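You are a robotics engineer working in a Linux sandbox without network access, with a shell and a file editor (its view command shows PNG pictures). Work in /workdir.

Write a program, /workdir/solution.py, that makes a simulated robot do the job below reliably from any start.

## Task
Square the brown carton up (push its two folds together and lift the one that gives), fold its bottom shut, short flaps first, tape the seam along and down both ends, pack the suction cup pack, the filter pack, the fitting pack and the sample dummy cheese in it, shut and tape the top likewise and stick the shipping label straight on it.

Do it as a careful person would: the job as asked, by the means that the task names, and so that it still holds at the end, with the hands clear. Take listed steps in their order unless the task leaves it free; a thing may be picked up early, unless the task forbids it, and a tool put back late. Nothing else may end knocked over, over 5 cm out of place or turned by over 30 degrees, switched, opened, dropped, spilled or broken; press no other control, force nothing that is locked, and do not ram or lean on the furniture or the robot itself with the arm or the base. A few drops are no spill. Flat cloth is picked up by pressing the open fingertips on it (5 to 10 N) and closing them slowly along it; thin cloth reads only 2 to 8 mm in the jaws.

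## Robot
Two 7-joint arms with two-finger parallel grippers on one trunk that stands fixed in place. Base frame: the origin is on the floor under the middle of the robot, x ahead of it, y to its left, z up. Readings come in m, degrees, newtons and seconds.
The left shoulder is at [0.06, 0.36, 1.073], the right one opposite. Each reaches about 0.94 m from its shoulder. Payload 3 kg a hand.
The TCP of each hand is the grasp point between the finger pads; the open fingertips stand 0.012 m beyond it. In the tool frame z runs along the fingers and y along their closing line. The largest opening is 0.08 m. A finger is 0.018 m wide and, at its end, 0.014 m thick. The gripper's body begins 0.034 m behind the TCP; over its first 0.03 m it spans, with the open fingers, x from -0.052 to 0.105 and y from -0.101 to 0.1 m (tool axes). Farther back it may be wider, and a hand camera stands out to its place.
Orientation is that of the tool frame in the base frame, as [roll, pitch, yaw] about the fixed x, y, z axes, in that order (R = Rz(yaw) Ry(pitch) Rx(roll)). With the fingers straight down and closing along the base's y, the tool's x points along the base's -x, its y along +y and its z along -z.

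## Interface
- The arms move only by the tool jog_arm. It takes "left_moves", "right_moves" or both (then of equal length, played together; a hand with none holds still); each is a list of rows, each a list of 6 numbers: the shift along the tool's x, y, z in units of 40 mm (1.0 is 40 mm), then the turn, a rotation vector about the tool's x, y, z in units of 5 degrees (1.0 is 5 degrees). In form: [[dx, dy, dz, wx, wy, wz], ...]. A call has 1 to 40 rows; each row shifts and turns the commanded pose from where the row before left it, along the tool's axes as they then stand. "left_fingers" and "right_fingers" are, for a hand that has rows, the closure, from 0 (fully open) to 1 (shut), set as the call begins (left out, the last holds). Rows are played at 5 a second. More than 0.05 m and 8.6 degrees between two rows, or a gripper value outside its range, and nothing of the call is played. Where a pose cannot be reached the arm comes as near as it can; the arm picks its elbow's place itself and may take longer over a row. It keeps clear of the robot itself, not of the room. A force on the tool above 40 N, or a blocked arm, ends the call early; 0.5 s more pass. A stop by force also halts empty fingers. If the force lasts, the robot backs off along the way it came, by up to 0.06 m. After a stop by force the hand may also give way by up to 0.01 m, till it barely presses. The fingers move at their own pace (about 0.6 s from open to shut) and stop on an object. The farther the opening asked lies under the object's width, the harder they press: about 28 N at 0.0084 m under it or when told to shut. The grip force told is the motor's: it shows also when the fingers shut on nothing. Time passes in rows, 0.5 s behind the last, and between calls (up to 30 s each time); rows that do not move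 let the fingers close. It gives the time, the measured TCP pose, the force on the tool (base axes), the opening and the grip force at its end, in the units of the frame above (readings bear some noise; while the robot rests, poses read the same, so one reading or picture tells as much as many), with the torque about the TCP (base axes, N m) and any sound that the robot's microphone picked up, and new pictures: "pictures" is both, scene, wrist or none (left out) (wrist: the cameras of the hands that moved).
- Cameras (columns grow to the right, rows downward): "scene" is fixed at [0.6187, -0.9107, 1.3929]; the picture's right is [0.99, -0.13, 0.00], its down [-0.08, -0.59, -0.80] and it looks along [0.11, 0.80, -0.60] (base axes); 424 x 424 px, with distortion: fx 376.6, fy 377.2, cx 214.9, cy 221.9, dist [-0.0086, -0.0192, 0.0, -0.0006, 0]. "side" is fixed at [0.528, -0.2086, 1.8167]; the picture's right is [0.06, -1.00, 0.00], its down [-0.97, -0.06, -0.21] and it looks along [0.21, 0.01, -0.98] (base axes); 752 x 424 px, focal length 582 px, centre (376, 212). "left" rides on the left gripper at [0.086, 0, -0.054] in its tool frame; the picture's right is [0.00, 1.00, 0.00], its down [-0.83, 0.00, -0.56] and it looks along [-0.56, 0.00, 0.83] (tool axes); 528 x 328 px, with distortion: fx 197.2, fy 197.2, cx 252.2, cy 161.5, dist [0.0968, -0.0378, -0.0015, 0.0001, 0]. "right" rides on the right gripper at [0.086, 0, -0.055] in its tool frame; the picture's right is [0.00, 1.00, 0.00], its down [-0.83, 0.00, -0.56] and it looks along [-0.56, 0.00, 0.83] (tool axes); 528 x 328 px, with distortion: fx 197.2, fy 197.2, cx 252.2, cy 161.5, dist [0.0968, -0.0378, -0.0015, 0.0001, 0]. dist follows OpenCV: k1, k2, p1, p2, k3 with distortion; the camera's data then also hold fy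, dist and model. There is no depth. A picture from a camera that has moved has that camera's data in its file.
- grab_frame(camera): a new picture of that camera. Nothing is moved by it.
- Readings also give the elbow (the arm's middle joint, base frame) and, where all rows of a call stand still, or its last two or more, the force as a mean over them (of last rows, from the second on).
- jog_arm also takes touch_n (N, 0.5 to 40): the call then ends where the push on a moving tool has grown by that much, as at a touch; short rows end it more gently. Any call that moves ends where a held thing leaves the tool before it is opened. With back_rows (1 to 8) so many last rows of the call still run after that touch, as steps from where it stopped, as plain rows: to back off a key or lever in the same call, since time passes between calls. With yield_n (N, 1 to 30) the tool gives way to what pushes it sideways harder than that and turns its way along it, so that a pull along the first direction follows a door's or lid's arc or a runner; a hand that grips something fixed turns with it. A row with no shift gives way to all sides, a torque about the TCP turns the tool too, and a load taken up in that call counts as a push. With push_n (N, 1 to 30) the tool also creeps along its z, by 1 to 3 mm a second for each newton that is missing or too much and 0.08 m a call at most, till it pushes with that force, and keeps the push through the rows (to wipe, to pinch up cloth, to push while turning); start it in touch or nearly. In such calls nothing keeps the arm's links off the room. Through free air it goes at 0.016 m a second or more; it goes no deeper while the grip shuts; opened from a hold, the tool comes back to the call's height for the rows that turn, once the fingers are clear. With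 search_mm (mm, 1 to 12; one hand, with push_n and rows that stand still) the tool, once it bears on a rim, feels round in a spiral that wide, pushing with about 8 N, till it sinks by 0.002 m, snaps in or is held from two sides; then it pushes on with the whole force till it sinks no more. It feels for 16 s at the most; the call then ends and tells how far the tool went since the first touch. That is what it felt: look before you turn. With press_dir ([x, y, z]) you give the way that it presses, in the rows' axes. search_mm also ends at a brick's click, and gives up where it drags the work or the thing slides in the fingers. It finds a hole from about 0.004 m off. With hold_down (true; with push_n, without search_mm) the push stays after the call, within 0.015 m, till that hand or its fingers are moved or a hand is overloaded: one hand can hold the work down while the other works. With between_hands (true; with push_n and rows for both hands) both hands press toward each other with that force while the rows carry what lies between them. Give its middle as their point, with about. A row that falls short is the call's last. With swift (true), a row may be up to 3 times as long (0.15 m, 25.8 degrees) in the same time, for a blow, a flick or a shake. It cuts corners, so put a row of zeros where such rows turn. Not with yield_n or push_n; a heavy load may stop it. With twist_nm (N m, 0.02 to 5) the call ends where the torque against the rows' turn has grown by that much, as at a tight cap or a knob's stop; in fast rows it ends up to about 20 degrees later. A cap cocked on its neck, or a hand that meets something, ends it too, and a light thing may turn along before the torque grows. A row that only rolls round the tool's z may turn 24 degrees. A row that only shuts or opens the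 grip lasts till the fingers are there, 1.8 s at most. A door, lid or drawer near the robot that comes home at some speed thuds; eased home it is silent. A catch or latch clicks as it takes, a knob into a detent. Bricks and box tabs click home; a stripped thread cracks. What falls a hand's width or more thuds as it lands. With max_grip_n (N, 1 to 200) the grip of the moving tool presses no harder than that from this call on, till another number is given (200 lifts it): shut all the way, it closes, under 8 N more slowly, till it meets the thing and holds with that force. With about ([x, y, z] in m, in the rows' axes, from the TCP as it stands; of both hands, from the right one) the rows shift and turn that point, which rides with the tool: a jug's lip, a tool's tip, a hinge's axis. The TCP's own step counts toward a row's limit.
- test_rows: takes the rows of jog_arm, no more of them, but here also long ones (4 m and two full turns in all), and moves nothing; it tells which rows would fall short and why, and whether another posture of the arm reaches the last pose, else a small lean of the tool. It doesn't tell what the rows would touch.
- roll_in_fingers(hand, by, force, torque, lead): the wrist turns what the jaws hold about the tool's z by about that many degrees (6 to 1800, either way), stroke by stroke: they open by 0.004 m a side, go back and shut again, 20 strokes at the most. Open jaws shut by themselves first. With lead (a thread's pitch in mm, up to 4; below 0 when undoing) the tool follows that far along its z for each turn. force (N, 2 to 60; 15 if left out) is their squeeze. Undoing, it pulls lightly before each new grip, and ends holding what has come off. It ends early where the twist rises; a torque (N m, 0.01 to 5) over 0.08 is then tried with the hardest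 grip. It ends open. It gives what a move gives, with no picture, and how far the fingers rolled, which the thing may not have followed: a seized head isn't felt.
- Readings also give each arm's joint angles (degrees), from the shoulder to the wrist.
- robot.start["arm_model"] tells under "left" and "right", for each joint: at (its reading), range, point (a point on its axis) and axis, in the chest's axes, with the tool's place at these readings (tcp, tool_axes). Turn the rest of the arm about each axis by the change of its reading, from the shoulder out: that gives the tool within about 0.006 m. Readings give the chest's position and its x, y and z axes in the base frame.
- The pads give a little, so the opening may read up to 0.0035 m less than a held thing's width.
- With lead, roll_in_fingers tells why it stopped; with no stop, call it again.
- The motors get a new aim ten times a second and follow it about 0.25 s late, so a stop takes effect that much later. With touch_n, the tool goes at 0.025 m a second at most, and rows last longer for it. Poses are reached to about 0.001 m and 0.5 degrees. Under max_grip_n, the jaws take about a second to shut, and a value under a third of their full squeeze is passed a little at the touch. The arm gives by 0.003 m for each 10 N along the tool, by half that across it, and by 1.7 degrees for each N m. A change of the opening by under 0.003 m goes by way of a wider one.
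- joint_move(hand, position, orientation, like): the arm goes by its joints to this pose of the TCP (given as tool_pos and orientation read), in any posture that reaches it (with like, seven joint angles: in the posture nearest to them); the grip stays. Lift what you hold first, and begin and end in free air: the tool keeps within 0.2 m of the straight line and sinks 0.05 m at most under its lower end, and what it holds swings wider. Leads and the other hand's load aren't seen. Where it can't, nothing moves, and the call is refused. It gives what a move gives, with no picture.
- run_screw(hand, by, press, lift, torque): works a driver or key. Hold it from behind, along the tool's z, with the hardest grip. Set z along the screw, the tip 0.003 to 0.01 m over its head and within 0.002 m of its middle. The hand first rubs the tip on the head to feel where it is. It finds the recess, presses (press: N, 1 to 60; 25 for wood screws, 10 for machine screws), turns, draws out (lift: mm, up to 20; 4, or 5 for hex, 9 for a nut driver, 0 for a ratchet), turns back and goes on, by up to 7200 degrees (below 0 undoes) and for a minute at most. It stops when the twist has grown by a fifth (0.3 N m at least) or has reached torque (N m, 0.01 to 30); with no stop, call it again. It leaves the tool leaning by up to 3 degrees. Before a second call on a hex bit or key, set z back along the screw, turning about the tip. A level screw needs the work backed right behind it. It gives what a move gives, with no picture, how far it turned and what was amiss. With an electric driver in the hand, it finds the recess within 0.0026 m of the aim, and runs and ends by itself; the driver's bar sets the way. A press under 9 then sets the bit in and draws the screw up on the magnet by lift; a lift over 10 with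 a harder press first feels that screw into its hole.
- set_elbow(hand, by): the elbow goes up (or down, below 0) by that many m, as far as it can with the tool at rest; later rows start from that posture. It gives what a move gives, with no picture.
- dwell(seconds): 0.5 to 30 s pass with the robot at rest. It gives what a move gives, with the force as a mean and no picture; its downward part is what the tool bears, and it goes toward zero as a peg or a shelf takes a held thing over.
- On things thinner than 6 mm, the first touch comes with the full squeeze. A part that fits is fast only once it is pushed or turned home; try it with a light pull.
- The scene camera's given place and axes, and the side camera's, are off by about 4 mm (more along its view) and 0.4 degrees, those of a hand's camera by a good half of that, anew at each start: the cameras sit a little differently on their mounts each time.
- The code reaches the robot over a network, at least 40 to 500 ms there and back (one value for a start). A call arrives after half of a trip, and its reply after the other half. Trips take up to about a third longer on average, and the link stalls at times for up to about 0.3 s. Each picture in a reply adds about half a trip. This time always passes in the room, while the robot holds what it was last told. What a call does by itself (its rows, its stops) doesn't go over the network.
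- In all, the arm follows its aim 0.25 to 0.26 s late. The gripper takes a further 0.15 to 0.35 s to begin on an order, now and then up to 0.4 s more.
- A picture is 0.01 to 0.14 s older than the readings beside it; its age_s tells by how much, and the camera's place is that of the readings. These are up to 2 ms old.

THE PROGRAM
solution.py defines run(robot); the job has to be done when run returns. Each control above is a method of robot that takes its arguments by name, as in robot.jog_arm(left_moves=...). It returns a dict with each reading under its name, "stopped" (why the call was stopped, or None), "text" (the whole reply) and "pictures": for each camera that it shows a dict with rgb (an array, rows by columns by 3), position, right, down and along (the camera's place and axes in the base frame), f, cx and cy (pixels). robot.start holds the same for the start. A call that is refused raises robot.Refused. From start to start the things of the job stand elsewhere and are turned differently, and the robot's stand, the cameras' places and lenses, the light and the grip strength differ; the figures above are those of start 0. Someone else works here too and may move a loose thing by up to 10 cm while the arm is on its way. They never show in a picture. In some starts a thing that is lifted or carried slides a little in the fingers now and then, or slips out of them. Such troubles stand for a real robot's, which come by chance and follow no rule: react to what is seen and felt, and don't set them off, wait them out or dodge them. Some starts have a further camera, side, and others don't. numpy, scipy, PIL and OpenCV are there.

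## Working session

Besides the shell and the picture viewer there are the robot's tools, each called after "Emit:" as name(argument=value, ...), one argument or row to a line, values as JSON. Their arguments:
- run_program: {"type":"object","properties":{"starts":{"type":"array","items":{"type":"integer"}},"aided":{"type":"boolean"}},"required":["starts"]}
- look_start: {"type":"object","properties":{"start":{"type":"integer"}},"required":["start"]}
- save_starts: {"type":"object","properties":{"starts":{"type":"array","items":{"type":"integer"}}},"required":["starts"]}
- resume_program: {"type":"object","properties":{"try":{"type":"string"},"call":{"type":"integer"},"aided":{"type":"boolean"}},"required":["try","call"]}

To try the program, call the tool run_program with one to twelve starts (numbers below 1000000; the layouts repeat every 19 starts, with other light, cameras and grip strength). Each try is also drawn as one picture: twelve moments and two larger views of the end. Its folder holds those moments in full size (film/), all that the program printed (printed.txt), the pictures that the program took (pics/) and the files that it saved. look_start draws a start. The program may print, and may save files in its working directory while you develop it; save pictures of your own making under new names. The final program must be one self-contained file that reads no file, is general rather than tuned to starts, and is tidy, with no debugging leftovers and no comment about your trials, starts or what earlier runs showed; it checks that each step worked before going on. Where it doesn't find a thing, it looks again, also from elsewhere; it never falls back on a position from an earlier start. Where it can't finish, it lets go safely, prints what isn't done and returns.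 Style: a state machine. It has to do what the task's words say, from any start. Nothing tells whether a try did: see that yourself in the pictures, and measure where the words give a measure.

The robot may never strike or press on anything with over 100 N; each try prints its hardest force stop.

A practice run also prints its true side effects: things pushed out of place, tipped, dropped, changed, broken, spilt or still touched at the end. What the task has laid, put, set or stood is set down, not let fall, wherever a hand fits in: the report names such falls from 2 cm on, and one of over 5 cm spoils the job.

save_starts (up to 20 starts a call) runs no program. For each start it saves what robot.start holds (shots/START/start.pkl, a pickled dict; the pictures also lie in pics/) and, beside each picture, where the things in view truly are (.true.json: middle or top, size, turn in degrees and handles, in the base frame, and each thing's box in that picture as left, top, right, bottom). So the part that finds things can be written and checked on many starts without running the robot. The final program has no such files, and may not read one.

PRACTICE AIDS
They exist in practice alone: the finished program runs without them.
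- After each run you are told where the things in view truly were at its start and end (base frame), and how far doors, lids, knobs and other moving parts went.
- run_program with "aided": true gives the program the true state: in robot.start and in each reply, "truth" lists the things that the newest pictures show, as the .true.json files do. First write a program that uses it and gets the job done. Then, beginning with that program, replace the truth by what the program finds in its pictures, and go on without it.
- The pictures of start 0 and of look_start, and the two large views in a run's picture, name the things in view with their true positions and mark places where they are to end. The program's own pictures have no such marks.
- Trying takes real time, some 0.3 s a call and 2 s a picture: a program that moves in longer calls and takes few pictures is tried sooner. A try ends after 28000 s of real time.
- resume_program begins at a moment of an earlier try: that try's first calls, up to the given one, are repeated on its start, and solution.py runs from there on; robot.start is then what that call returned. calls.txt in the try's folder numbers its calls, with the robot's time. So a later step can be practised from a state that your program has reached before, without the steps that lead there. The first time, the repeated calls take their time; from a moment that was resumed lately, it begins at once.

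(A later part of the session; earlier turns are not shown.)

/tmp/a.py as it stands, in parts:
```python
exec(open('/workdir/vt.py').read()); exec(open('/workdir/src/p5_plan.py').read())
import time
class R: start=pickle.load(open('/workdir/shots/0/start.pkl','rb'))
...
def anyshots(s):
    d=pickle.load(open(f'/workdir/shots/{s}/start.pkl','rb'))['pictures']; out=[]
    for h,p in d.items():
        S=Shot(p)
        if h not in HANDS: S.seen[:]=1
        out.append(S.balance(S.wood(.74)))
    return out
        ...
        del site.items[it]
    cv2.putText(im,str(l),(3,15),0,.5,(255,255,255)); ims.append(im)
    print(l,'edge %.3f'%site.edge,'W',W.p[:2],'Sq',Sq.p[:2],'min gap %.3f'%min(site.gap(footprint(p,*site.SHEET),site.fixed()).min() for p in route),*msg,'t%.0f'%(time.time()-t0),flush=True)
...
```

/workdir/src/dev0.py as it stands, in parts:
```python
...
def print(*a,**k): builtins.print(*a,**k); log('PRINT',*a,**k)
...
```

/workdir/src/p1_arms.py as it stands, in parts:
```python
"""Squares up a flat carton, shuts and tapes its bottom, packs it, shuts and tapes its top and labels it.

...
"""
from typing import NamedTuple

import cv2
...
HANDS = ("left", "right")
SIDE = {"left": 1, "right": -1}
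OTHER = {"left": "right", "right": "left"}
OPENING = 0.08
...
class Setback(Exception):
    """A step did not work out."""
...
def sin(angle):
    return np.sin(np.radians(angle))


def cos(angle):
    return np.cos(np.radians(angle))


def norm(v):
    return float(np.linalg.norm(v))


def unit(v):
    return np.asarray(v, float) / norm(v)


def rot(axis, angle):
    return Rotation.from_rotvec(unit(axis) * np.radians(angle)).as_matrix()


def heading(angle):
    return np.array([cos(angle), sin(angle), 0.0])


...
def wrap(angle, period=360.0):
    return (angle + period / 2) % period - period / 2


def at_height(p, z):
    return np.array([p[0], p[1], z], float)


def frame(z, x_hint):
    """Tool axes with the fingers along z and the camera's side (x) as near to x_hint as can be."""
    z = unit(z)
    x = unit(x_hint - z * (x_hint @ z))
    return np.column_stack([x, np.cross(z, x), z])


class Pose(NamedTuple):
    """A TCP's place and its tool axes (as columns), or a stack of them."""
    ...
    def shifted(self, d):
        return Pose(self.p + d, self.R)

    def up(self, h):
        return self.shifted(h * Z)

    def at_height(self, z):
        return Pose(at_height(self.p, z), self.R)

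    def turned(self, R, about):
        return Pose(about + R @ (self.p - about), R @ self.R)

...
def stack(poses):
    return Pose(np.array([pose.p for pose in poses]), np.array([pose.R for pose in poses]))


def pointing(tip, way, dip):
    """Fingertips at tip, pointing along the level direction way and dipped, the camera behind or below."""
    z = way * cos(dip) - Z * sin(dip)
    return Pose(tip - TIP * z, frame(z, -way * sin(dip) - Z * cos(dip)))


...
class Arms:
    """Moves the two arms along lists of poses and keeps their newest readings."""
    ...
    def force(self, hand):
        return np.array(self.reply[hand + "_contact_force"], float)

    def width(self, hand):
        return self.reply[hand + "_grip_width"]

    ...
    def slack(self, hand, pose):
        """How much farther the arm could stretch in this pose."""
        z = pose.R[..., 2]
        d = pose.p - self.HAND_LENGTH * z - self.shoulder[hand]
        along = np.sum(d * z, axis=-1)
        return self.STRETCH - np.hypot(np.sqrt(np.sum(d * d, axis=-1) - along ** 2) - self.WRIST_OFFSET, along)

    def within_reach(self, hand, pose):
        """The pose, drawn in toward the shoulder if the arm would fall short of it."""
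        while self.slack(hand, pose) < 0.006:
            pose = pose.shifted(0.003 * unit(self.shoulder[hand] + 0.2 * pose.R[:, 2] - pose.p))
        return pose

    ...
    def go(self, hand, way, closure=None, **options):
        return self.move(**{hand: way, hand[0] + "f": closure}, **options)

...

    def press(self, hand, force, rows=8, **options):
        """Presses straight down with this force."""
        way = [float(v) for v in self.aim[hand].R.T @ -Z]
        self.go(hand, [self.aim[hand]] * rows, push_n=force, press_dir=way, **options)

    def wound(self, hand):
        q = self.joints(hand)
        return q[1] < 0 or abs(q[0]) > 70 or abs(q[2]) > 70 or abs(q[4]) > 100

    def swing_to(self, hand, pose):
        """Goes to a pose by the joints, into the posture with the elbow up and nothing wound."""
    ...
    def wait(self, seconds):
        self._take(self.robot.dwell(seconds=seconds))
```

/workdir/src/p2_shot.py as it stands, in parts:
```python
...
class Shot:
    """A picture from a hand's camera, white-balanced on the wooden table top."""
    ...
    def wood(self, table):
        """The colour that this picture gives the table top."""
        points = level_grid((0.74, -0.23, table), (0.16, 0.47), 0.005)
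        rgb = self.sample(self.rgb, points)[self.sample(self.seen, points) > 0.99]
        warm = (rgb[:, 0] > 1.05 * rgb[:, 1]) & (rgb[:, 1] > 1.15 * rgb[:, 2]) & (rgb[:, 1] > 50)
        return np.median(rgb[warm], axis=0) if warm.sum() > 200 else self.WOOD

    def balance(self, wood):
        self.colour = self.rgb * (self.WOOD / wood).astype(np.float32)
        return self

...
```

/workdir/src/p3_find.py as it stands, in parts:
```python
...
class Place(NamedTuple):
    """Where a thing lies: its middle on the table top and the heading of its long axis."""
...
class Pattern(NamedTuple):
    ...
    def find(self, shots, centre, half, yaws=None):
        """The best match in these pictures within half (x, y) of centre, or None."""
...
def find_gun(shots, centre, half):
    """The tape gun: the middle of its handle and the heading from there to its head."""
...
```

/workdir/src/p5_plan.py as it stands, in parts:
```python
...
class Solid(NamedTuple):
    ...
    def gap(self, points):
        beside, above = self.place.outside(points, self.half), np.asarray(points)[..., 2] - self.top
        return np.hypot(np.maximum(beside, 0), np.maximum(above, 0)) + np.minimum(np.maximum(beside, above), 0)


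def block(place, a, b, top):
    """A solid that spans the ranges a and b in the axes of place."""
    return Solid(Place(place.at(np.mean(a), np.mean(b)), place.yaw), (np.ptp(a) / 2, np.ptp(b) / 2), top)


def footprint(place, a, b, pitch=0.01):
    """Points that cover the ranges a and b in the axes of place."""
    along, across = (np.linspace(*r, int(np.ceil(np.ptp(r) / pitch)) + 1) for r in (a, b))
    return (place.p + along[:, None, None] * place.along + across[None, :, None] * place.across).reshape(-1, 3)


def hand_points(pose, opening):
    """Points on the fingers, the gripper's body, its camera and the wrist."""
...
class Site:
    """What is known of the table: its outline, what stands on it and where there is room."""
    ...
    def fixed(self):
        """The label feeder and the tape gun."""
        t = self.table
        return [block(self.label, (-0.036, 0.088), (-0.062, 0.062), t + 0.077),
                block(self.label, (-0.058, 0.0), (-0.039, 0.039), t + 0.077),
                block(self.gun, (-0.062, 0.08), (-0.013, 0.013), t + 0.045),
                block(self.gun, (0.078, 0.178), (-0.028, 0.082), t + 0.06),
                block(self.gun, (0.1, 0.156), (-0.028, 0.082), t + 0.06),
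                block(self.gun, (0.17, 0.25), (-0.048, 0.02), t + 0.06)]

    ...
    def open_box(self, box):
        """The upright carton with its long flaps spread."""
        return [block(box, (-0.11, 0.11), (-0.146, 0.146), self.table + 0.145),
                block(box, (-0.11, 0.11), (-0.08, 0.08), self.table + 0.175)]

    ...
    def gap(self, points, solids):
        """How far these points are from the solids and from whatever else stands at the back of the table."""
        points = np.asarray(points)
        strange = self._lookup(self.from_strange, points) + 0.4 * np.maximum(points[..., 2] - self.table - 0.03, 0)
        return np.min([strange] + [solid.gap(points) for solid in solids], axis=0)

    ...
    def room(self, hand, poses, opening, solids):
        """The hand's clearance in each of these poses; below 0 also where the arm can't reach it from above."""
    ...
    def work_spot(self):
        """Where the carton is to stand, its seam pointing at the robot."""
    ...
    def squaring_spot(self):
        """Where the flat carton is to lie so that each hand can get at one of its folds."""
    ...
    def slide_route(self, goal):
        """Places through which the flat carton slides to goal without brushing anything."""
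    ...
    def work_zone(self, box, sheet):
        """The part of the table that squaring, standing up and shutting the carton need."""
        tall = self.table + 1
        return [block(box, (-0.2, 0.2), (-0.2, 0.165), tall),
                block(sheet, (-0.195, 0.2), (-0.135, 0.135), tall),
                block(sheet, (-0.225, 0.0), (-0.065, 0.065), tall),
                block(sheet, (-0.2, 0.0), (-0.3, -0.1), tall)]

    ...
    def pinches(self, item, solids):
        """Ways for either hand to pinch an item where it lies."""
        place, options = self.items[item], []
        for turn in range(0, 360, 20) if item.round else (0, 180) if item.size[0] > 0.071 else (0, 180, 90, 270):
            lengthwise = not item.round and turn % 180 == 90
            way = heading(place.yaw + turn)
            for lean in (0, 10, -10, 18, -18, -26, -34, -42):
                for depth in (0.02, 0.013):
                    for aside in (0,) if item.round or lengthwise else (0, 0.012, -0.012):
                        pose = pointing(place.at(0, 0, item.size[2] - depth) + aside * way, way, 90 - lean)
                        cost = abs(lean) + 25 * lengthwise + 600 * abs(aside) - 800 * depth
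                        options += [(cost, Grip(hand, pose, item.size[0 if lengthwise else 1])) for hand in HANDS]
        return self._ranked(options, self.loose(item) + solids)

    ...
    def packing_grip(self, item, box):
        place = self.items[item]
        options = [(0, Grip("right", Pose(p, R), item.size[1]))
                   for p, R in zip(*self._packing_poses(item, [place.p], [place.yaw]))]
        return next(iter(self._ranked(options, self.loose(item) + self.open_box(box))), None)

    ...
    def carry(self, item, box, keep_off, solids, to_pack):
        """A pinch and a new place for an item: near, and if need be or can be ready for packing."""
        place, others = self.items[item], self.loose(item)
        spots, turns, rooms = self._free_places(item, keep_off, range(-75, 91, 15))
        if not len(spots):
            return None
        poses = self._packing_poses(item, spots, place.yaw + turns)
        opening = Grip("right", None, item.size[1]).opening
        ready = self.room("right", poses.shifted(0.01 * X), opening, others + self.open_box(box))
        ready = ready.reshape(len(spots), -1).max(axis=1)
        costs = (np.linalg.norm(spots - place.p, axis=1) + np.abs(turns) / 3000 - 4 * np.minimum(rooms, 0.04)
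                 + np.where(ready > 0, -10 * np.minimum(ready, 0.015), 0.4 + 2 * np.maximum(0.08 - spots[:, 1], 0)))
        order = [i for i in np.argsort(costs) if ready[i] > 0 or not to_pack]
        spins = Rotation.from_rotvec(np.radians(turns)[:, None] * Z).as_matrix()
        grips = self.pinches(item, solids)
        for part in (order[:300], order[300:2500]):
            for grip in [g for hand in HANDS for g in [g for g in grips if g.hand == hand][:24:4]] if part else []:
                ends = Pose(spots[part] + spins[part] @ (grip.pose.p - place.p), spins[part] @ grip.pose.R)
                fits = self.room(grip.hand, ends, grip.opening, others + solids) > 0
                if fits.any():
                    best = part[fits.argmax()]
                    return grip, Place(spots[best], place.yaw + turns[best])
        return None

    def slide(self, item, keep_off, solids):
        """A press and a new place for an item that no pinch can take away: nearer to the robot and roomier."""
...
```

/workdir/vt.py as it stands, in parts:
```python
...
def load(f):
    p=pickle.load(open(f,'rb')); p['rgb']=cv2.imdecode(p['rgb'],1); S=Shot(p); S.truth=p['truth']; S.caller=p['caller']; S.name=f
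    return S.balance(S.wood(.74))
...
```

```bash
cd /workdir; python3 - <<'E'
s=open('src/p5_plan.py').read()
s=s.replace('''        ready = self.room("right", poses.shifted(0.01 * X), opening, others + self.open_box(box))
        ready = ready.reshape(len(spots), -1).max(axis=1)
''','''        ready = np.minimum(self.room("right", poses, opening, others + self.open_box(box)) - 0.004,
                           self.arms.slack("right", poses.up(0.09)) - 0.006).reshape(len(spots), -1).max(axis=1)
''')
s=s.replace("item.size[0] > 0.071","item.size[0] > 0.065")
s+='''
    def label_grip(self, hand):
        """The pose that pinches the label's overhanging edge from the front."""
        way = self.label.along
        return Pose(self.label.at(-0.054, 0, 0.081), frame(way * cos(38) - Z * sin(38), SIDE[hand] * self.label.across))

    def label_plan(self, box):
        """The hand that fetches the label, and where the shut carton must stand to leave it room."""
        for shift in np.arange(0, 0.26, 0.02):
            moved = Place(box.p + shift * Y, box.yaw)
            solid = block(moved, (-0.11, 0.11), (-0.08, 0.08), box.p[2] + 0.003)
            for hand in HANDS:
                pose = self.label_grip(hand)
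                way = stack([pose, pose.shifted(-0.04 * self.label.along), pose.up(0.06)])
                if self.arms.slack(hand, way).min() > 0.003 and solid.gap(hand_points(way, 0.04)).min() > 0.008:
                    return hand, moved
        raise Setback("no hand can get at the label")
'''
open('src/p5_plan.py','w').write(s)
s=open('/tmp/a.py').read()
s=s.replace("    cv2.putText(im,str(l)","    site.label=Place(site.label.p,wrap(site.label.yaw,180)); h,m=site.label_plan(Place(W.p+.098*Z,0)); msg.append('label %s %.2f'%(h,m.p[1]-W.p[1]))\n    cv2.putText(im,str(l)")
open('/tmp/a.py','w').write(s)
E
cat > src/p6_job.py <<'E'


# ---------------------------------------------------------------- poses at the carton and with the tape gun
# A standing carton is a Place at the height of its long flaps' hinges, heading along its seam.

def on_flap(hinge, inward, fold, r, way, dip, face=1):
    """Fingertips on a flap's outer (1) or inner (-1) face, r from its hinge, when it is folded in by fold."""
    normal = face * (Z * sin(fold) - inward * cos(fold))
    pose = pointing(hinge + r * (inward * sin(fold) + Z * cos(fold)), way, dip)
    return pose.shifted(normal * (0.002 + 0.009 * abs(normal @ pose.R[:, 0])))


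def on_long_flap(box, hand, a, fold, r, dip, face=1):
    inward = -SIDE[hand] * box.across
    return on_flap(box.at(a, SIDE[hand] * 0.076), inward, fold, r, inward, dip, face)


def on_short_flap(box, hand, fold, r, dip):
    """The left hand works on the near short flap and the right one on the far one."""
    inward = SIDE[hand] * box.along
    return on_flap(box.at(-SIDE[hand] * 0.103, 0, -0.004), inward, fold, r, box.along, dip)


def on_wall(box, hand, half, dip, roll=0.0):
    """Open fingertips on the middle of a long wall, the carton being rolled about the line between the hands."""
    middle, inward = box.at(0, 0, -0.047), -SIDE[hand] * box.across
    pose = pointing(middle - inward * (half + 0.009 * abs(sin(dip))), inward, dip)
    return pose.turned(rot(box.across, roll), middle)


def on_handle(middle, to_head, side, tilt):
    """The hand on the gun's handle, coming from that side of the gun and tilted toward its head."""
    return Pose(middle + 0.035 * to_head, frame(to_head * sin(tilt) - side * cos(tilt), -to_head))


def on_gun(roller, way, lean, tilt, length):
    """The hand that holds the gun's roller at this place, the gun leaning ahead in the way it is drawn."""
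    to_head, to_roll = -Z * cos(lean) - way * sin(lean), Z * sin(lean) - way * cos(lean)
    return on_handle(roller - length * to_head + 0.033 * to_roll, to_head, np.cross(to_head, to_roll), tilt)


# ---------------------------------------------------------------- the job

class Job:
    """The state machine. Each state does one step, checks it and returns the next state."""

    TABLE_GUESS = 0.74
    WIDTH = 0.153
    RIM = {False: 0.172, True: 0.098}
    BERTHS = ((1, 0.036), (-1, 0.04), (-1, 0.068), (1, 0.072))
    HOME = {"left": pointing(np.array([0.66, 0.16, 1.07]), X, 105),
            "right": pointing(np.array([0.66, -0.6, 1.07]), X, 105)}

    def __init__(self, robot):
        self.robot, self.arms = robot, Arms(robot)
        self.table, self.wood = self.TABLE_GUESS, {}
        self.cruise = 1.08
        self.site = self.spot = self.sheet_spot = self.box = None
        self.upright = self.overbent = False
        self.held = None
        self.tries = Counter()
        self.undone = ["square the carton up", "shut and tape its bottom", *("pack the " + i.name for i in ITEMS),
                       "shut and tape its top", "stick the label on", "put the tape gun back"]

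    def run(self):
        state = self.survey
        while state:
            self.tries[state.__name__] += 1
            try:
                state = state()
            except (Setback, self.robot.Refused) as setback:
                print(f"{state.__name__}: {setback}")
                state = self.recover(state)
        print("Not done: " + "; ".join(self.undone) if self.undone else "The job is done.")

    def done(self, step):
        self.undone = [other for other in self.undone if other != step]

    def recover(self, state):
        return None

    # ------------------------------------------------------------ moving about and looking

    def travel(self, lf=None, rf=None, **goals):
        """Takes hands up, across above everything on the table and down to these poses."""
        arms, ways = self.arms, {}
        for hand, goal in goals.items():
            over = [pose.at_height(max(pose.p[2], self.cruise)) for pose in (arms.aim[hand], goal)]
            ways[hand] = [arms.within_reach(hand, pose) for pose in over] + [goal]
        arms.move(**ways, lf=lf, rf=rf)

    def go_home(self, *hands):
        """Takes empty hands to the sides, and out of a wound posture."""
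        arms = self.arms
        away = [hand for hand in hands if norm(arms.aim[hand].p - self.HOME[hand].p) > 0.01]
        if away:
            self.travel(**{hand: self.HOME[hand] for hand in away})
        for hand in hands:
            if arms.wound(hand):
                arms.swing_to(hand, self.HOME[hand])

    def reach_in(self, force=6, **goals):
        """The last bit of an approach, which nothing may stop."""
        if self.arms.move(**goals, touch_n=force, step=0.005):
            raise Setback("a hand met something on its way in")

    def look(self, hand):
        shot = Shot(self.robot.grab_frame(camera=hand)["pictures"][hand])
        if hand not in self.wood:
            self.wood[hand] = shot.wood(self.table)
        return shot.balance(self.wood[hand])

    def look_from(self, hand, x, y, z=1.07):
        pose = self.arms.within_reach(hand, pointing(np.array([x, y, z]), X, 105))
        self.travel(**{hand: pose, hand[0] + "f": 0})
        return self.look(hand)

    def search(self, name, find, views, shots=()):
        """What find sees in these pictures, or else from one of these views (hand, x, y)."""
        found = find(shots) if shots else None
        for hand, x, y in views:
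            if found is None:
                self.go_home(OTHER[hand])
                found = find([self.look_from(hand, x, y)])
        if found is None:
            raise Setback(f"the {name} is not to be seen")
        return found

    def on_table(self, x, y):
        return np.array([x, y, self.table])

    def see_item(self, item, shots=()):
        return self.search(item.name, lambda s: item.pattern.find(s, self.on_table(0.72, 0.05), (0.22, 0.33)),
                           [("left", 0.66, 0.16), ("left", 0.74, 0.05), ("right", 0.7, -0.1), ("left", 0.6, 0.28),
                            ("right", 0.66, -0.35)], shots)

    def see_sheet(self, shots=()):
        return self.search("flat carton", lambda s: FLAT_CARTON.find(s, self.on_table(0.72, -0.3), (0.16, 0.2)),
                           [("right", 0.66, -0.28), ("right", 0.72, -0.36), ("right", 0.6, -0.2)], shots)

    def see_gun(self, shots=()):
        return self.search("tape gun", lambda s: find_gun(s, self.on_table(0.78, -0.6), (0.2, 0.24)),
                           [("right", 0.66, -0.6), ("right", 0.72, -0.52), ("right", 0.68, -0.7)], shots)

    def see_label(self, shots=()):
        return self.search("label", lambda s: LABEL.find(s, self.on_table(0.88, 0.05), (0.13, 0.25)),
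                           [("left", 0.74, 0.1), ("right", 0.74, -0.1), ("left", 0.74, 0.22)], shots)

    # ------------------------------------------------------------ making room

    def survey(self):
        arms = self.arms
        arms.move(**{hand: arms.aim[hand].at_height(self.cruise) for hand in HANDS}, lf=0, rf=0)
        for hand in reversed(HANDS):
            arms.swing_to(hand, self.HOME[hand])
        left, right = self.look("left"), self.look("right")
        middle = self.look_from("right", 0.66, -0.25)
        sheet = self.see_sheet([middle])
        self.feel_table(sheet)
        items = {item: self.see_item(item, [left, middle]) for item in ITEMS}
        self.site = Site(arms, self.table, [left, middle, right], items, sheet._replace(p=at_height(sheet.p, self.table)),
                         self.see_gun([right]), self.see_label([left, middle]))
        self.spot, self.sheet_spot = self.site.work_spot(), self.site.squaring_spot()
        self.cruise = self.table + 0.2
        return self.clear_room

    def feel_table(self, sheet):
        """Finds the table's height by touching the flat carton."""
        pose = pointing(sheet.at(0, 0, 0.013), sheet.across, 90)
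        self.travel(right=self.arms.within_reach("right", pose.up(0.03)))
        if not self.arms.go("right", self.arms.aim["right"].up(-0.06), touch_n=3, step=0.005):
            raise Setback("the table is not to be felt")
        self.table = self.arms.pose("right").tip[2] - 0.013
        self.arms.go("right", self.arms.aim["right"].up(0.1))

    def clear_room(self):
        """Moves one item that is in the way of the carton, or that the carton would shut in."""
        site = self.site
        sweep = [block(place, (-0.19, 0.19), (-0.134, 0.134), 2) for place in site.slide_route(self.sheet_spot)[1:]]
        zone = site.work_zone(self.spot, self.sheet_spot) + sweep
        in_way = [item for item, place in site.items.items()
                  if min(solid.gap(footprint(place, *item.spans)).min() for solid in zone) < -0.004]
        shut_in = [item for item in ITEMS if item not in in_way and not site.pinches(item, site.open_box(self.spot))]
        plans = (lambda item: site.carry(item, self.spot, zone + site.sheet(), site.sheet(), False),
                 lambda item: site.slide(item, site.sheet(), site.sheet()))
        for plan in plans if self.tries["clear_room"] < 14 else ():
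            for item in in_way + shut_in:
                move = plan(item)
                if move:
                    self.shift_item(item, *move)
                    return self.clear_room
        if in_way:
            raise Setback(f"the {in_way[0].name} can't be moved out of the way")
        return self.lay_straight

    def hover(self, item, grip):
        """Looks at an item from just above a grip. Gives the grip put right, or None if the item has moved."""
        hand, old = grip.hand, self.site.items[item]
        self.go_home(OTHER[hand])
        self.travel(**{hand: grip.pose.up(0.09), hand[0] + "f": 0})
        new = item.pattern.find([self.look(hand)], old.p, (0.13, 0.13)) or self.see_item(item)
        self.site.items[item] = new
        if norm(new.p - old.p) > 0.012 or abs(wrap(new.yaw - old.yaw, 180)) > 10:
            return None
        return grip.moved(old, new)

    def pick(self, item, grip):
        arms, hand = self.arms, grip.hand
        self.travel_down(hand, grip.pose, 1 - grip.opening / OPENING)
        self.reach_in(**{hand: grip.pose})
        self.held = item
        arms.grip(hand, 1)
        self.check_grip(hand, grip.width)
        arms.go(hand, grip.pose.up(0.06), step=0.02)
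        self.check_grip(hand, grip.width)

    def travel_down(self, hand, pose, closure):
        self.arms.go(hand, [self.arms.within_reach(hand, pose.up(0.09)), pose.up(0.032)], closure, step=0.015)

    def check_grip(self, hand, width):
        if not -0.006 < self.arms.width(hand) - width < 0.004:
            raise Setback(f"the {hand} hand's jaws read {self.arms.width(hand):.3f} m instead of {width:.3f} m")

    def shift_item(self, item, grip, goal):
        """Carries or slides an item to a new place and looks where it has come to lie."""
        arms, hand = self.arms, grip.hand
        end = grip.moved(self.site.items[item], goal) if item.round or True else None
        grip = self.hover(item, grip)
        if grip is None:
            return
        if grip.width:
            self.pick(item, grip)
            self.travel(**{hand: end.pose.up(0.012)})
            self.check_grip(hand, grip.width)
            arms.go(hand, end.pose.up(-0.004), touch_n=3, step=0.004)
            arms.grip(hand, 1 - grip.opening / OPENING)
            self.held = None
        else:
            self.travel_down(hand, grip.pose.up(-0.02), 1 - grip.opening / OPENING)
            if not arms.go(hand, grip.pose.up(-0.008), touch_n=2, step=0.004):
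                raise Setback(f"the {item.name} is not to be felt")
            arms.press(hand, 5)
            arms.press(hand, 5, to=arms.aim[hand].shifted(goal.p - self.site.items[item].p), step=0.006)
        self.site.items[item] = goal
        arms.go(hand, arms.within_reach(hand, arms.aim[hand].up(0.09)), step=0.02)
        arms.grip(hand, 0)
        self.site.items[item] = item.pattern.find([self.look(hand)], goal.p, (0.13, 0.13)) or self.see_item(item)

    # ------------------------------------------------------------ squaring the carton up

    def lay_straight(self):
        """Slides the flat carton under the fingertips to where both hands get at its folds."""
        arms, site, goal = self.arms, self.site, self.sheet_spot
        self.go_home("left")
        sheet = site.carton = self.see_sheet([self.look_from("right", min(site.carton.p[0] - 0.01, 0.72), site.carton.p[1])])
        if norm(sheet.p - goal.p) < 0.014 and abs(sheet.yaw - goal.yaw) < 3:
            return self.square_up
        if self.tries["lay_straight"] > 8:
            raise Setback("the flat carton doesn't come to lie straight")
        pose = pointing(sheet.at(0, 0, 0.013), sheet.across, 90)
        self.travel(right=pose.up(0.012))
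        if not arms.go("right", pose.up(-0.008), touch_n=3, step=0.004):
            raise Setback("the flat carton is not to be felt")
        arms.press("right", 10)
        pose = arms.aim["right"]
        way = [pose.turned(rot(Z, 1.1 * (place.yaw - sheet.yaw)), sheet.p).shifted(place.p - sheet.p)
               for place in site.slide_route(goal)]
        arms.press("right", 10, to=way, step=0.01, turn=2.5)
        arms.go("right", arms.aim["right"].up(0.05))
        site.carton = goal
        return self.lay_straight

    def square_up(self):
        """Pushes the two folds together and lifts the right one, till the carton lies open on its front wall."""
        arms, sheet = self.arms, self.site.carton
        u = sheet.along

        def axes(lean):
            return pointing(sheet.p, u, 90 - lean).R

        left, right = Pose(sheet.at(-0.196, 0, 0.015), axes(0)), Pose(sheet.at(0.202, 0, 0.017), axes(-20))
        self.travel(left=left.up(0.025), right=right.up(0.025), lf=0.4, rf=0.4)
        self.reach_in(left=left, right=right)
        arms.press("right", 9, rows=14, toward=-u)
        arms.true_up(*HANDS)
        left, right = arms.aim["left"], arms.aim["right"]
        if abs((right.p - left.p) @ u - 0.3805) > 0.008:
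            raise Setback("the fingers are not at the carton's folds")
        fold = at_height(left.p + 0.0095 * u, self.table + 0.005)
        offsets = left.R.T @ (left.p - fold), right.R.T @ (right.p - fold - 0.36 * u)

        def both(shear, lift, left_lean, right_lean, shift):
            """The carton opened by shear, standing on its lowest fold with its front wall raised by lift."""
            low = fold + (0.21 + shift) * u
            ends = low + 0.21 * (Z * sin(lift) - u * cos(lift)), low + 0.15 * (u * cos(shear - lift) + Z * sin(shear - lift))
            squeeze = 0.0015 * unit(ends[1] - ends[0])
            return [Pose(end + side * squeeze + axes(lean) @ offset, axes(lean))
                    for end, side, lean, offset in zip(ends, (1, -1), (left_lean, -right_lean), offsets)]

        opening = [(10, 0, 0, 20), (20, 0, 0, 16), (30, 0, 0, 12), (40, 2, 3, 10), (50, 10, 10, 10), (60, 18, 16, 12),
                   (75, 28, 22, 15), (90, 35, 28, 18), (105, 38, 34, 18), (118, 40, 40, 18)]
        easing = [(105, 38, 34, 15), (95, 30, 28, 12), (85, 18, 18, 12), (75, 6, 8, 12), (68, 0.5, 0, 12)]
        steps = [both(*row, 0.0005 * max(row[0] - 40, 0)) for row in opening] + [both(*row, 0.039) for row in easing]
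        self.held = "carton"
        for part in (steps[:5], steps[5:]):
            arms.move(*zip(*part), step=0.008, turn=3)
            if part[0] is steps[0] and (arms.force("right") - arms.force("left")) @ u < 3:
                raise Setback("the carton has slipped from between the hands")
        left, right = steps[-1]
        arms.move(left=left.shifted(-0.012 * u), right=right.shifted(0.025 * u), step=0.004)
        self.held = None
        self.cruise = self.table + 0.25
        self.lying = Place(at_height(fold + 0.144 * u, self.table), sheet.yaw)
        return self.stand_up

    def stand_up(self):
        """Takes the opened carton by its upper bottom flap and stands it on its top flaps."""
        arms, lying = self.arms, self.lying
        u, v = lying.along, lying.across
        grip = Pose(lying.at(0.002, -0.107, 0.138), rot(Z, -22) @ frame(v, -u))
        self.travel(right=self.HOME["right"], left=grip.shifted(-0.05 * v), lf=0.3)
        self.reach_in(left=grip)
        self.held = "carton"
        arms.grip("left", 1)
        self.check_card("left")
        end = self.spot.at(-0.034, 0.068)
        way = [grip.up(0.015)]
        for f in np.linspace(0.1, 1, 10):
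            tip, turn = 90 * min(f / 0.7, 1), max(f - 0.3, 0) / 0.7
            middle = grip.p + f * (end - grip.p)
            height = self.table + 0.231 * sin(tip) + 0.137 * cos(tip) + 0.015
            way.append(Pose(at_height(middle, height), rot(Z, -turn * lying.yaw) @ rot(-u, tip) @ grip.R))
        arms.go("left", way, step=0.015, turn=4)
        self.check_card("left")
        arms.go("left", way[-1].up(-0.022), touch_n=2.5, step=0.003)
        arms.grip("left", 0.5)
        self.held = None
        arms.go("left", arms.aim["left"].shifted(-0.05 * arms.aim["left"].R[:, 2]))
        self.cruise = self.table + 0.31
        self.box, self.shear = Place(self.spot.p + self.RIM[False] * Z, 0.0), -28.0
        return self.true_up

    def check_card(self, hand):
        if not 0.0015 < self.arms.width(hand) < 0.0065:
            raise Setback(f"the {hand} hand doesn't hold a flap")

    def true_up(self):
        """Pinches both long flaps and shears the standing carton till it stays square, at its spot."""
        arms, spot = self.arms, self.spot
        box, shear = self.see_box()
        if abs(shear) < 1.6 and norm((box.p - spot.p)[:2]) < 0.012 and abs(box.yaw) < 4:
            self.done("square the carton up")
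            return self.spread_flaps
        if self.tries["true_up"] > 7:
            raise Setback("the carton doesn't stay square")

        def pinches(place, skew, lift=0.0):
            half = self.WIDTH / 2 * heading(place.yaw + 90 + skew)
            left = pointing(place.at(-0.07, 0, 0.047 + lift) + half, place.along, 68)
            return left, pointing(place.at(0.075, 0, 0.047 + lift) - half, -place.along, 100)

        def sheared(skew, lift=0.005):
            return pinches(Place(at_height(spot.p, box.p[2]) - self.WIDTH / 2 * max(sin(skew), 0) * X, 0.0), skew, lift)

        left, right = pinches(box, shear)
        self.travel(left=arms.within_reach("left", left.up(0.045)), right=right.up(0.045), lf=0.55, rf=0.55)
        self.reach_in(left=left, right=right, force=3)
        self.held = "carton"
        arms.move(left=[left] * 4, right=[right] * 4, lf=1, rf=1)
        for hand in HANDS:
            self.check_card(hand)
        beyond = 44 if shear < -6 else np.clip(-4 * shear, -8, 12) if abs(shear) > 1.6 else 0
        skews = [*np.linspace(shear, beyond, 9), *np.linspace(beyond, 0, 7)]
        arms.move(*zip(pinches(box, shear, 0.005), *map(sheared, skews)), step=0.01, turn=3)
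        arms.move(*sheared(0, -0.001), step=0.003)
        arms.move(*([pose] * 4 for pose in sheared(0, -0.001)), lf=0.65, rf=0.65)
        self.held = None
        arms.move(*(arms.within_reach(hand, pose) for hand, pose in zip(HANDS, sheared(0, 0.05))), step=0.015)
        self.box, self.shear = Place(at_height(spot.p, box.p[2]), 0.0), 0.0
        return self.true_up

    def see_box(self):
        """Looks down at the standing carton: where it is and by how much it is out of square."""
        self.go_home("left")
        shot = self.look_from("right", self.box.p[0], self.box.p[1], self.box.p[2] + 0.17)
        self.box, self.shear = find_box(shot, self.box, self.shear)
        return self.box, self.shear

    # ------------------------------------------------------------ shutting the flaps

    def spread_flaps(self):
        """Bends both long flaps outward, out of the way of the hands."""
        arms, box = self.arms, self.box
        stages = ((20, 60), (-10, 62), (-40, 66), (-65, 72), (-90, 80), (-112, 85))
        left, right = ([on_long_flap(box, hand, -0.015, fold, 0.058, dip, -1) for fold, dip in stages] for hand in HANDS)
        self.travel(left=arms.within_reach("left", left[0].up(0.035)), right=right[0].up(0.035), lf=0.4, rf=0.4)
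        self.reach_in(left=left[0], right=right[0], force=4)
        arms.move(left, right, step=0.01)
        if min(arms.force(hand)[2] for hand in HANDS) < 2:
            raise Setback("a long flap was missed")
        arms.move(left=arms.within_reach("left", left[-1].up(0.08)), right=right[-1].up(0.08), step=0.015)
        return self.pack if self.upright else self.fold_short_flaps

    def fold_short_flaps(self):
        """Folds both short flaps in, as far beyond level as there is room for, so that they stay down."""
        arms, (box, _) = self.arms, self.see_box()
        stages = [(-15, 0.05, 20), (10, 0.05, 20), (35, 0.045, 20), (60, 0.04, 22), (85, 0.036, 28)]
        stages += [(98, 0.035, 34)] if self.upright else [(105, 0.033, 36), (118, 0.032, 42)]
        left = [on_short_flap(box, "left", *stage) for stage in stages]
        right = [on_short_flap(box, "right", fold, r, 90) for fold, r, _ in stages]
        self.travel(right=right[0].up(0.04), left=left[0].shifted(-0.02 * box.along), lf=0.3, rf=0.3)
        self.reach_in(left=left[0], right=right[0], force=4)
        arms.move(left, right, step=0.007, turn=4)
        arms.wait(12 if self.upright else 2)
        if min(arms.force(hand)[2] for hand in HANDS) < 1.5:
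            raise Setback("a short flap was missed")
        arms.move(left=[*left[-2:2:-1], left[0]], right=[*right[-2:2:-1], right[0].up(0.03)], step=0.012)
        return self.fold_long_flaps

    def fold_long_flaps(self):
        """The right hand holds the short flaps down for the left flap; then the left hand holds both long ones."""
        arms, (box, _) = self.arms, self.see_box()
        stages = [(-66, 0.056, 48), (-40, 0.056, 44), (-20, 0.056, 40), (0, 0.056, 38), (20, 0.053, 38),
                  (40, 0.052, 38), (60, 0.05, 38), (75, 0.05, 38), (90, 0.05, 38)]
        left = [on_long_flap(box, "left", -0.03, *stage) for stage in stages]
        right = [on_long_flap(box, "right", 0.04, *stage) for stage in stages]
        holder = pointing(box.at(0, -0.045, -0.009), box.across, 90)
        self.travel(left=left[0].shifted(0.035 * box.across), right=holder.up(0.06), lf=0.7, rf=0)
        self.reach_in(right=holder, force=18)
        if arms.force("right")[2] < 1.5:
            raise Setback("the short flaps are not under the fingers")
        self.fold_down("left", left)
        beside = right[0].shifted(-0.035 * box.across)
        arms.go("right", [holder.up(0.08), beside.up(0.08), beside], 0)
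        self.fold_down("right", right)
        straddle = pointing(box.at(-0.082, 0, 0.006), box.along, 60)
        arms.go("left", [*left[-3:3:-1], left[4].up(0.06), straddle.up(0.085), straddle.up(0.004)], 0.3, step=0.018)
        arms.press("left", 15, rows=12, hold_down=True)
        if abs(arms.pose("left").tip[2] - box.p[2] - 0.006) > 0.005:
            raise Setback("the long flaps don't go down level")
        arms.go("right", right[-1].shifted(0.04 * Z - 0.03 * box.across))
        return self.take_gun

    def fold_down(self, hand, way):
        self.arms.go(hand, way[:5], 0.7, step=0.012)
        if self.arms.go(hand, way[5:], touch_n=16, step=0.005) or self.arms.force(hand)[2] < 2:
            raise Setback(f"the {hand} flap doesn't fold down")

    # ------------------------------------------------------------ taping

    def take_gun(self):
        arms = self.arms
        gun = self.site.gun
        for _ in range(4):
            grip = on_handle(gun.at(0, 0, 0.029), gun.along, Z, 20)
            self.travel(right=arms.within_reach("right", grip.up(0.13)), rf=0)
            old, gun = gun, find_gun([self.look("right")], gun.at(0.128, 0.027), (0.13, 0.13))
            gun = gun or find_gun([self.look_from("right", 0.68, -0.6)], self.on_table(0.78, -0.6), (0.2, 0.24))
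            if gun is None:
                raise Setback("the tape gun is not to be seen")
            if norm(gun.p - old.p) < 0.015:
                break
        self.gun_rest, grip = gun, on_handle(gun.at(0, 0, 0.029), gun.along, Z, 20)
        self.travel_down("right", grip, 0.3)
        self.reach_in(right=grip)
        self.held = "gun"
        arms.grip("right", 1)
        self.check_grip("right", 0.023)
        arms.go("right", [grip.up(0.03), grip.up(0.13)], step=0.012)
        self.check_grip("right", 0.023)
        return self.tape_seam

    def tape_seam(self):
        """Draws the tape up the far end, along the seam and down the near end, and cuts it there."""
        arms, box = self.arms, self.box
        tilt, length = 40.0, 0.235

        def roller(a, h, lean):
            return on_gun(box.at(a, 0, h), -box.along, lean, tilt, length)

        def touch(a, h, lean, force):
            """Goes toward this place of the roller till it touches; tells how far short of it that was."""
            if not arms.go("right", roller(a, h, lean), touch_n=force, step=0.003):
                raise Setback("the tape gun's roller has missed the carton")
            return arms.pose("right").p - roller(a, h, lean).p

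        def bearing():
            arms.go("right", [arms.aim["right"]] * 3)
            return arms.force("right") - weight

        over = roller(0.06, 0.1, 12)
        lifted = arms.aim["right"].at_height(over.p[2] - 0.08)
        arms.go("right", [lifted, over.shifted(-0.12 * box.across), over, roller(0.135, 0.03, 12)], step=0.025, turn=5)
        self.look("left")
        arms.go("right", [roller(0.135, -0.05, 12)] * 4, step=0.015)
        weight = arms.force("right")
        box = Place(box.at(touch(0.106, -0.05, 12, 3) @ box.along - 0.0135), box.yaw)
        arms.heard.clear()
        arms.go("right", [roller(0.1165, -0.05, 12)] * 3 + [roller(0.1165, -0.006, 12), roller(0.1185, 0.004, 12),
                          roller(0.117, 0.014, 12), roller(0.108, 0.018, 14), roller(0.099, 0.018, 16)], step=0.005)
        length += (touch(0.099, 0.002, 16, 3)[2] - 0.0115) / cos(16)
        h = 0.012
        for a, lean in ((0.106, 16), (0.08, 18), (0.055, 21), (0.03, 24)):
            arms.go("right", roller(a, h, lean), step=0.006, turn=3)
            h += np.clip((bearing()[2] - 6.5) / 4000, -0.0015, 0.0015)
        beside = pointing(box.at(0, 0.058, 0.004), -box.across, 55)
        lifted = arms.pose("left").up(0.04)
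        arms.true_up("left")
        arms.go("left", [lifted, lifted.shifted(0.02 * Z + 0.12 * box.across - 0.03 * box.along),
                         beside.shifted(0.05 * (Z + box.across)), beside.up(0.008)])
        arms.press("left", 12, hold_down=True)
        for a, lean in ((0.005, 28), (-0.02, 33), (-0.045, 39), (-0.07, 46), (-0.09, 52), (-0.103, 55)):
            arms.go("right", roller(a, h, lean), step=0.006, turn=3)
            h += np.clip((bearing()[2] - 6.5) / 3000, -0.002, 0.002)
        self.look("left")
        arc = [roller(-0.109 - 0.017 * sin(k), h - 0.01 + 0.017 * cos(k), 55) for k in (20, 55, 90)]
        if arms.go("right", arc + [roller(-0.127, -0.03, 55)], touch_n=12, step=0.005):
            raise Setback("the tape gun has caught on the carton's edge")
        wall = -0.106 + touch(-0.106, -0.03, 55, 2) @ box.along + 0.0018
        arms.go("right", [roller(wall, -0.03, 55)] * 2 + [roller(wall, -0.012, 55), roller(wall, -0.058, 55)], step=0.005)
        if "rip" not in arms.heard:
            raise Setback("no tape was heard to unroll")
        for lean in (48, 42, 39):
            if "snap" not in arms.heard:
                away = max(0.0265 * cos(lean) - 0.013 * sin(lean) - 0.012, 0)
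                arms.go("right", [roller(wall - away, -0.058, lean)] * 2, step=0.006, turn=3, touch_n=12)
        if "snap" not in arms.heard:
            raise Setback("the tape was not heard to snap")
        self.box = box
        arms.go("right", arms.aim["right"].shifted(-0.04 * box.along), step=0.01)
        arms.true_up("left")
        arms.go("left", arms.aim["left"].shifted(0.05 * Z + 0.02 * box.across))
        return self.return_gun

    def return_gun(self):
        arms, gun = self.arms, self.gun_rest
        rest = on_handle(gun.at(0, 0, 0.029), gun.along, Z, 40)
        lifted = arms.aim["right"].up(0.1)
        arms.go("right", [lifted, lifted.shifted(-0.25 * Y), rest.up(0.16), rest.up(0.04)], step=0.025, turn=6)
        self.check_grip("right", 0.023)
        if not arms.go("right", rest.up(-0.015), touch_n=3, step=0.004):
            raise Setback("the tape gun doesn't come down on the table")
        arms.grip("right", 0.3)
        self.held = None
        arms.go("right", arms.aim["right"].up(0.1), step=0.02)
        self.go_home(*HANDS)
        self.site.gun = self.see_gun()
        self.done("put the tape gun back")
        return self.check_tape

    def check_tape(self):
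        self.see_box()
        self.done("shut and tape its top" if self.upright else "shut and tape its bottom")
        return self.take_label if self.upright else self.turn_over

    def turn_over(self):
        """Lifts the carton between both hands, turns it end over end and sets it on its taped bottom."""
        arms, box = self.arms, self.box

        def both(half, dip, roll=0.0, lift=0.0):
            return [on_wall(box, hand, half, dip, roll).up(lift) for hand in HANDS]

        left, right = both(0.097, 40)
        self.travel(left=left, right=right, lf=0, rf=0)
        if not arms.move(*both(0.07, 40), touch_n=5, step=0.004):
            raise Setback("the carton is not between the hands")
        spans = [SIDE[hand] * (arms.pose(hand).p - pose.p) @ box.across for hand, pose in zip(HANDS, both(0, 40))]
        half = np.mean(spans) - 0.0025
        if abs(half - 0.0765) > 0.005:
            raise Setback("the hands are not on the carton's walls")
        drop = self.RIM[False] - self.RIM[True] - 0.004
        way = [both(half, 40)] * 2 + [both(half, 40 - 40 * f, 0, 0.1 * f) for f in np.linspace(0.1, 1, 10)]
        way += [both(half, 0, roll, 0.1) for roll in range(15, 181, 15)]
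        way += [both(half, -32 * f, 180, 0.1 - (0.085 + drop) * f) for f in np.linspace(0.1, 1, 10)]
        self.held = "carton"
        arms.move(*zip(*way), step=0.02, turn=6)
        if (arms.force("left") - arms.force("right")) @ box.across < 2.5:
            raise Setback("the carton has slipped from between the hands")
        arms.move(*both(half, -32, 180, -drop - 0.012), touch_n=2, step=0.003)
        self.held, self.upright = None, True
        arms.move(*([arms.aim[hand].shifted(SIDE[hand] * d * box.across) for d in (0.02, 0.04)] for hand in HANDS))
        self.cruise = self.table + 0.24
        self.box = Place(at_height(box.p, self.table + self.RIM[True]), box.yaw)
        self.go_home(*HANDS)
        self.see_box()
        return self.spread_flaps

    # ------------------------------------------------------------ packing

    def pack(self):
        """Brings the next item within the right hand's reach or, once it is, sets it into the carton."""
        arms, site = self.arms, self.site
        if not site.items:
            return self.fold_short_flaps
        if self.tries["pack"] > 30:
            raise Setback("packing makes no headway")
        item, solids = next(iter(site.items)), site.open_box(self.box)
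        grip = site.packing_grip(item, self.box)
        if grip is None:
            move = site.carry(item, self.box, solids, solids, True) or site.slide(item, solids, solids)
            if move is None:
                raise Setback(f"no hand can get at the {item.name}")
            self.shift_item(item, *move)
            return self.pack
        box, _ = self.see_box()
        grip = self.hover(item, grip)
        if grip is None:
            return self.pack
        self.pick(item, grip)
        end, top = self.BERTHS[ITEMS.index(item)]
        berth = pointing(at_height(box.at(end * 0.037), self.table + 0.008 + top - item.depth), end * box.along, 90)
        self.travel(right=berth.at_height(box.p[2] + 0.125))
        self.check_grip("right", grip.width)
        arms.go("right", berth.at_height(box.p[2] + 0.085))
        stacked = top > item.size[2]
        arms.go("right", berth.up(-0.003), touch_n=16 if stacked else 24, step=0.005)
        if arms.pose("right").p[2] - berth.p[2] > (0.012 if stacked else 0.032):
            raise Setback(f"the {item.name} doesn't go down into the carton")
        arms.grip("right", 1 - (grip.width + 0.012) / OPENING)
        self.held = None
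        arms.go("right", berth.at_height(box.p[2] + 0.1), step=0.02)
        del site.items[item]
        self.done("pack the " + item.name)
        return self.pack

    # ------------------------------------------------------------ the label

    def take_label(self):
        arms, site = self.arms, self.site
        hand, moved = site.label_plan(self.box)
        if norm(moved.p - self.box.p) > 0.01:
            self.push_aside(moved)
            return self.take_label
        self.go_home(OTHER[hand])
        label = site.label
        shot = self.look_from(hand, label.p[0] - 0.06, label.p[1], self.table + 0.22)
        site.label = self.see_label([shot])
        grip, way = site.label_grip(hand), site.label.along
        self.travel(**{hand: grip.shifted(-0.035 * way), hand[0] + "f": 0.5})
        self.reach_in(**{hand: grip}, force=4)
        self.held = "label"
        arms.go(hand, [grip] * 6, 1)
        arms.go(hand, grip.shifted(0.07 * Z - 0.04 * way), step=0.006)
        self.labeller = hand
        return self.stick_label

    def push_aside(self, goal):
        box = self.box
        self.go_home("left")
        self.travel(right=on_wall(box, "right", 0.095, 45), rf=0)
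        self.arms.go("right", on_wall(goal, "right", 0.075, 45), step=0.008)
        self.arms.go("right", on_wall(goal, "right", 0.1, 45))
        self.box = goal
        self.see_box()

    def stick_label(self):
        """One hand lays the label along the seam; the other presses its far end on, then the rest."""
        arms, box, hand = self.arms, self.box, self.labeller
        presser = OTHER[hand]

        def dab(a, h):
            return pointing(box.at(a, 0, h), -box.along, 105)

        lay = Pose(box.at(-0.052, 0, 0.036), frame(box.along - Z, SIDE[hand] * box.across))
        self.travel(**{hand: lay.up(0.03)})
        self.look(hand)
        arms.go(hand, lay, step=0.008)
        self.travel(**{presser: dab(0.042, 0.02), presser[0] + "f": 0.6})
        if not arms.go(presser, dab(0.042, -0.008), touch_n=6, step=0.003):
            raise Setback("the carton's top is not to be felt")
        arms.press(presser, 8, rows=5, hold_down=True)
        arms.grip(hand, 0.85)
        self.held = None
        arms.go(hand, lay.shifted(-0.04 * box.along), step=0.005)
        self.go_home(hand)
        arms.true_up(presser)
        for a in (0.042, 0, -0.04):
            arms.go(presser, [arms.aim[presser].at_height(box.p[2] + 0.04), dab(a, 0.014)], step=0.015)
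            arms.go(presser, dab(a, -0.008), touch_n=8, step=0.003)
        arms.go(presser, arms.aim[presser].up(0.03), step=0.01)
        self.see_box()
        self.done("stick the label on")
        self.go_home(*HANDS)
        return None


def run(robot):
    Job(robot).run()
E
python3 - <<'E'
s=open('/workdir/src/p1_arms.py').read()
a=s.index('    def press('); b=s.index('    def wound(')
s=s[:a]+'''    def press(self, hand, force, rows=8, toward=-Z, to=None, **options):
        """Presses with this force, standing still or moving on to the given poses."""
        way = [float(v) for v in self.aim[hand].R.T @ toward]
        self.go(hand, to or [self.aim[hand]] * rows, push_n=force, press_dir=way, **options)

'''+s[b:]
s=s.replace("from typing import NamedTuple\n","from collections import Counter\nfrom typing import NamedTuple\n")
open('/workdir/src/p1_arms.py','w').write(s)
s=open('/workdir/src/p6_job.py').read()
s=s.replace("end = grip.moved(self.site.items[item], goal) if item.round or True else None","end = grip.moved(self.site.items[item], goal)")
open('/workdir/src/p6_job.py','w').write(s)
s=open('/workdir/src/p5_plan.py').read()
s=s.replace("range(-75, 91, 15)","range(-82, 83, 15)")
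open('/workdir/src/p5_plan.py','w').write(s)
E
rm -f v/a.png; nohup python3 /tmp/a.py > /tmp/a.out 2>&1 &
python3 - <<'E'
import json,glob
exec(open('/workdir/vt.py').read())
import re
p=pickle.load(open(sorted(glob.glob('/workdir/runs/034_start7/shot*'))[3],'rb'))
for k,v in p['truth'].items(): print({a:b for a,b in v.items() if a not in('box',)})
E
ls runs/029_start2 runs/029_start2/pics | head -30; cat runs/029_start2/calls.txt | tail -3
```

```text
{'name': 'brown carton', 'centre': [0.704, -0.207, 0.742], 'size': [0.21, 0.096, 0.004], 'yaw': -58.0, 'tilt': 0, 'foot_top_z': [0.74, 0.743]}
{'name': 'suction cup pack', 'centre': [0.599, 0.212, 0.758], 'size': [0.075, 0.046, 0.036], 'yaw': 96.0, 'tilt': 0, 'foot_top_z': [0.74, 0.776]}
{'name': 'brown carton inside', 'top': [0.669, -0.229, 0.818], 'size': [0.198, 0.138], 'yaw': -58.0}
{'name': 'filter pack', 'centre': [0.658, -0.037, 0.76], 'size': [0.062, 0.042, 0.04], 'yaw': 18.0, 'tilt': 0, 'foot_top_z': [0.74, 0.78]}
{'name': 'fitting pack', 'centre': [0.664, 0.085, 0.754], 'size': [0.07, 0.044, 0.028], 'yaw': -16.0, 'tilt': 0, 'foot_top_z': [0.74, 0.768]}
{'name': 'sample dummy cheese', 'centre': [0.765, 0.033, 0.758], 'size': [0.05, 0.05, 0.036], 'yaw': 11.0, 'tilt': 0, 'foot_top_z': [0.74, 0.776]}
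{'name': 'shipping label', 'centre': [0.894, 0.159, 0.815], 'size': [0.076, 0.114, 0.0], 'yaw': -115.0, 'tilt': 0, 'foot_top_z': [0.814, 0.816]}
{'name': 'brown carton back wall', 'centre': [0.784, -0.333, 0.751], 'moves': 'turns', 'axis': [-0.85, -0.53, 0.0], 'pivot': [0.84, -0.422, 0.749], 'now': 178.0, 'shut_open': [90.0, 0.0]}
{'name': 'brown carton left wall', 'centre': [0.688, -0.181, 0.748], 'moves': 'turns', 'axis': [-0.85, -0.53, 0.0], 'pivot': [0.728, -0.244, 0.749], 'now': 2.0, 'shut_open': [90.0, 0.0]}
{'name': 'brown carton back bottom flap', 'centre': [0.711, -0.379, 0.751], 'handles': [[0.704, -0.424, 0.751]], 'moves': 'turns', 'axis': [0.53, -0.85, 0.0], 'pivot': [0.744, -0.359, 0.751], 'now': 0.0, 'shut_open': [90.0, 0.0]}
{'name': 'brown carton back top flap', 'centre': [0.857, -0.287, 0.751], 'handles': [[0.883, -0.271, 0.751]], 'moves': 'turns', 'axis': [-0.53, 0.85, 0.0], 'pivot': [0.825, -0.308, 0.751], 'now': 0.0, 'shut_open': [90.0, 0.0]}
{'name': 'brown carton front bottom flap', 'centre': [0.631, -0.253, 0.742], 'handles': [[0.588, -0.24, 0.742]], 'moves': 'turns', 'axis': [-0.53, 0.85, 0.0], 'pivot': [0.664, -0.232, 0.742], 'now': 0.0, 'shut_open': [90.0, 0.0]}
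{'name': 'brown carton front top flap', 'centre': [0.777, -0.16, 0.742], 'handles': [[0.802, -0.145, 0.742]], 'moves': 'turns', 'axis': [0.53, -0.85, 0.0], 'pivot': [0.745, -0.181, 0.742], 'now': 0.0, 'shut_open': [90.0, 0.0]}
{'name': 'brown carton left bottom flap', 'centre': [0.619, -0.225, 0.748], 'handles': [[0.606, -0.261, 0.749]], 'moves': 'turns', 'axis': [0.53, -0.85, 0.03], 'pivot': [0.651, -0.205, 0.748], 'now': 0.0, 'shut_open': [90.0, 0.0]}
{'name': 'brown carton left top flap', 'centre': [0.758, -0.137, 0.748], 'handles': [[0.783, -0.121, 0.748]], 'moves': 'turns', 'axis': [-0.53, 0.85, -0.03], 'pivot': [0.726, -0.157, 0.748], 'now': 0.0, 'shut_open': [90.0, 0.0]}
{'name': 'leaflet', 'centre': [1.021, -0.201, 0.873], 'size': [0.42, 0.193, 0.265], 'yaw': -81.0, 'tilt': 0, 'foot_top_z': [0.74, 1.005]}
runs/029_start2:
calls.txt
film
film.png
log.txt
pics
printed.txt
solution.py

runs/029_start2/pics:
323_right.json
323_right.png
328_scene.json
328_scene.png
330_scene.json
330_scene.png
332_scene.json
332_scene.png
334_scene.json
334_scene.png
336_scene.json
336_scene.png
338_scene.json
338_scene.png
340_scene.json
340_scene.png
280 481.7 s grab_frame
281 484.0 s jog_arm
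282 484.3 s grab_frame
```

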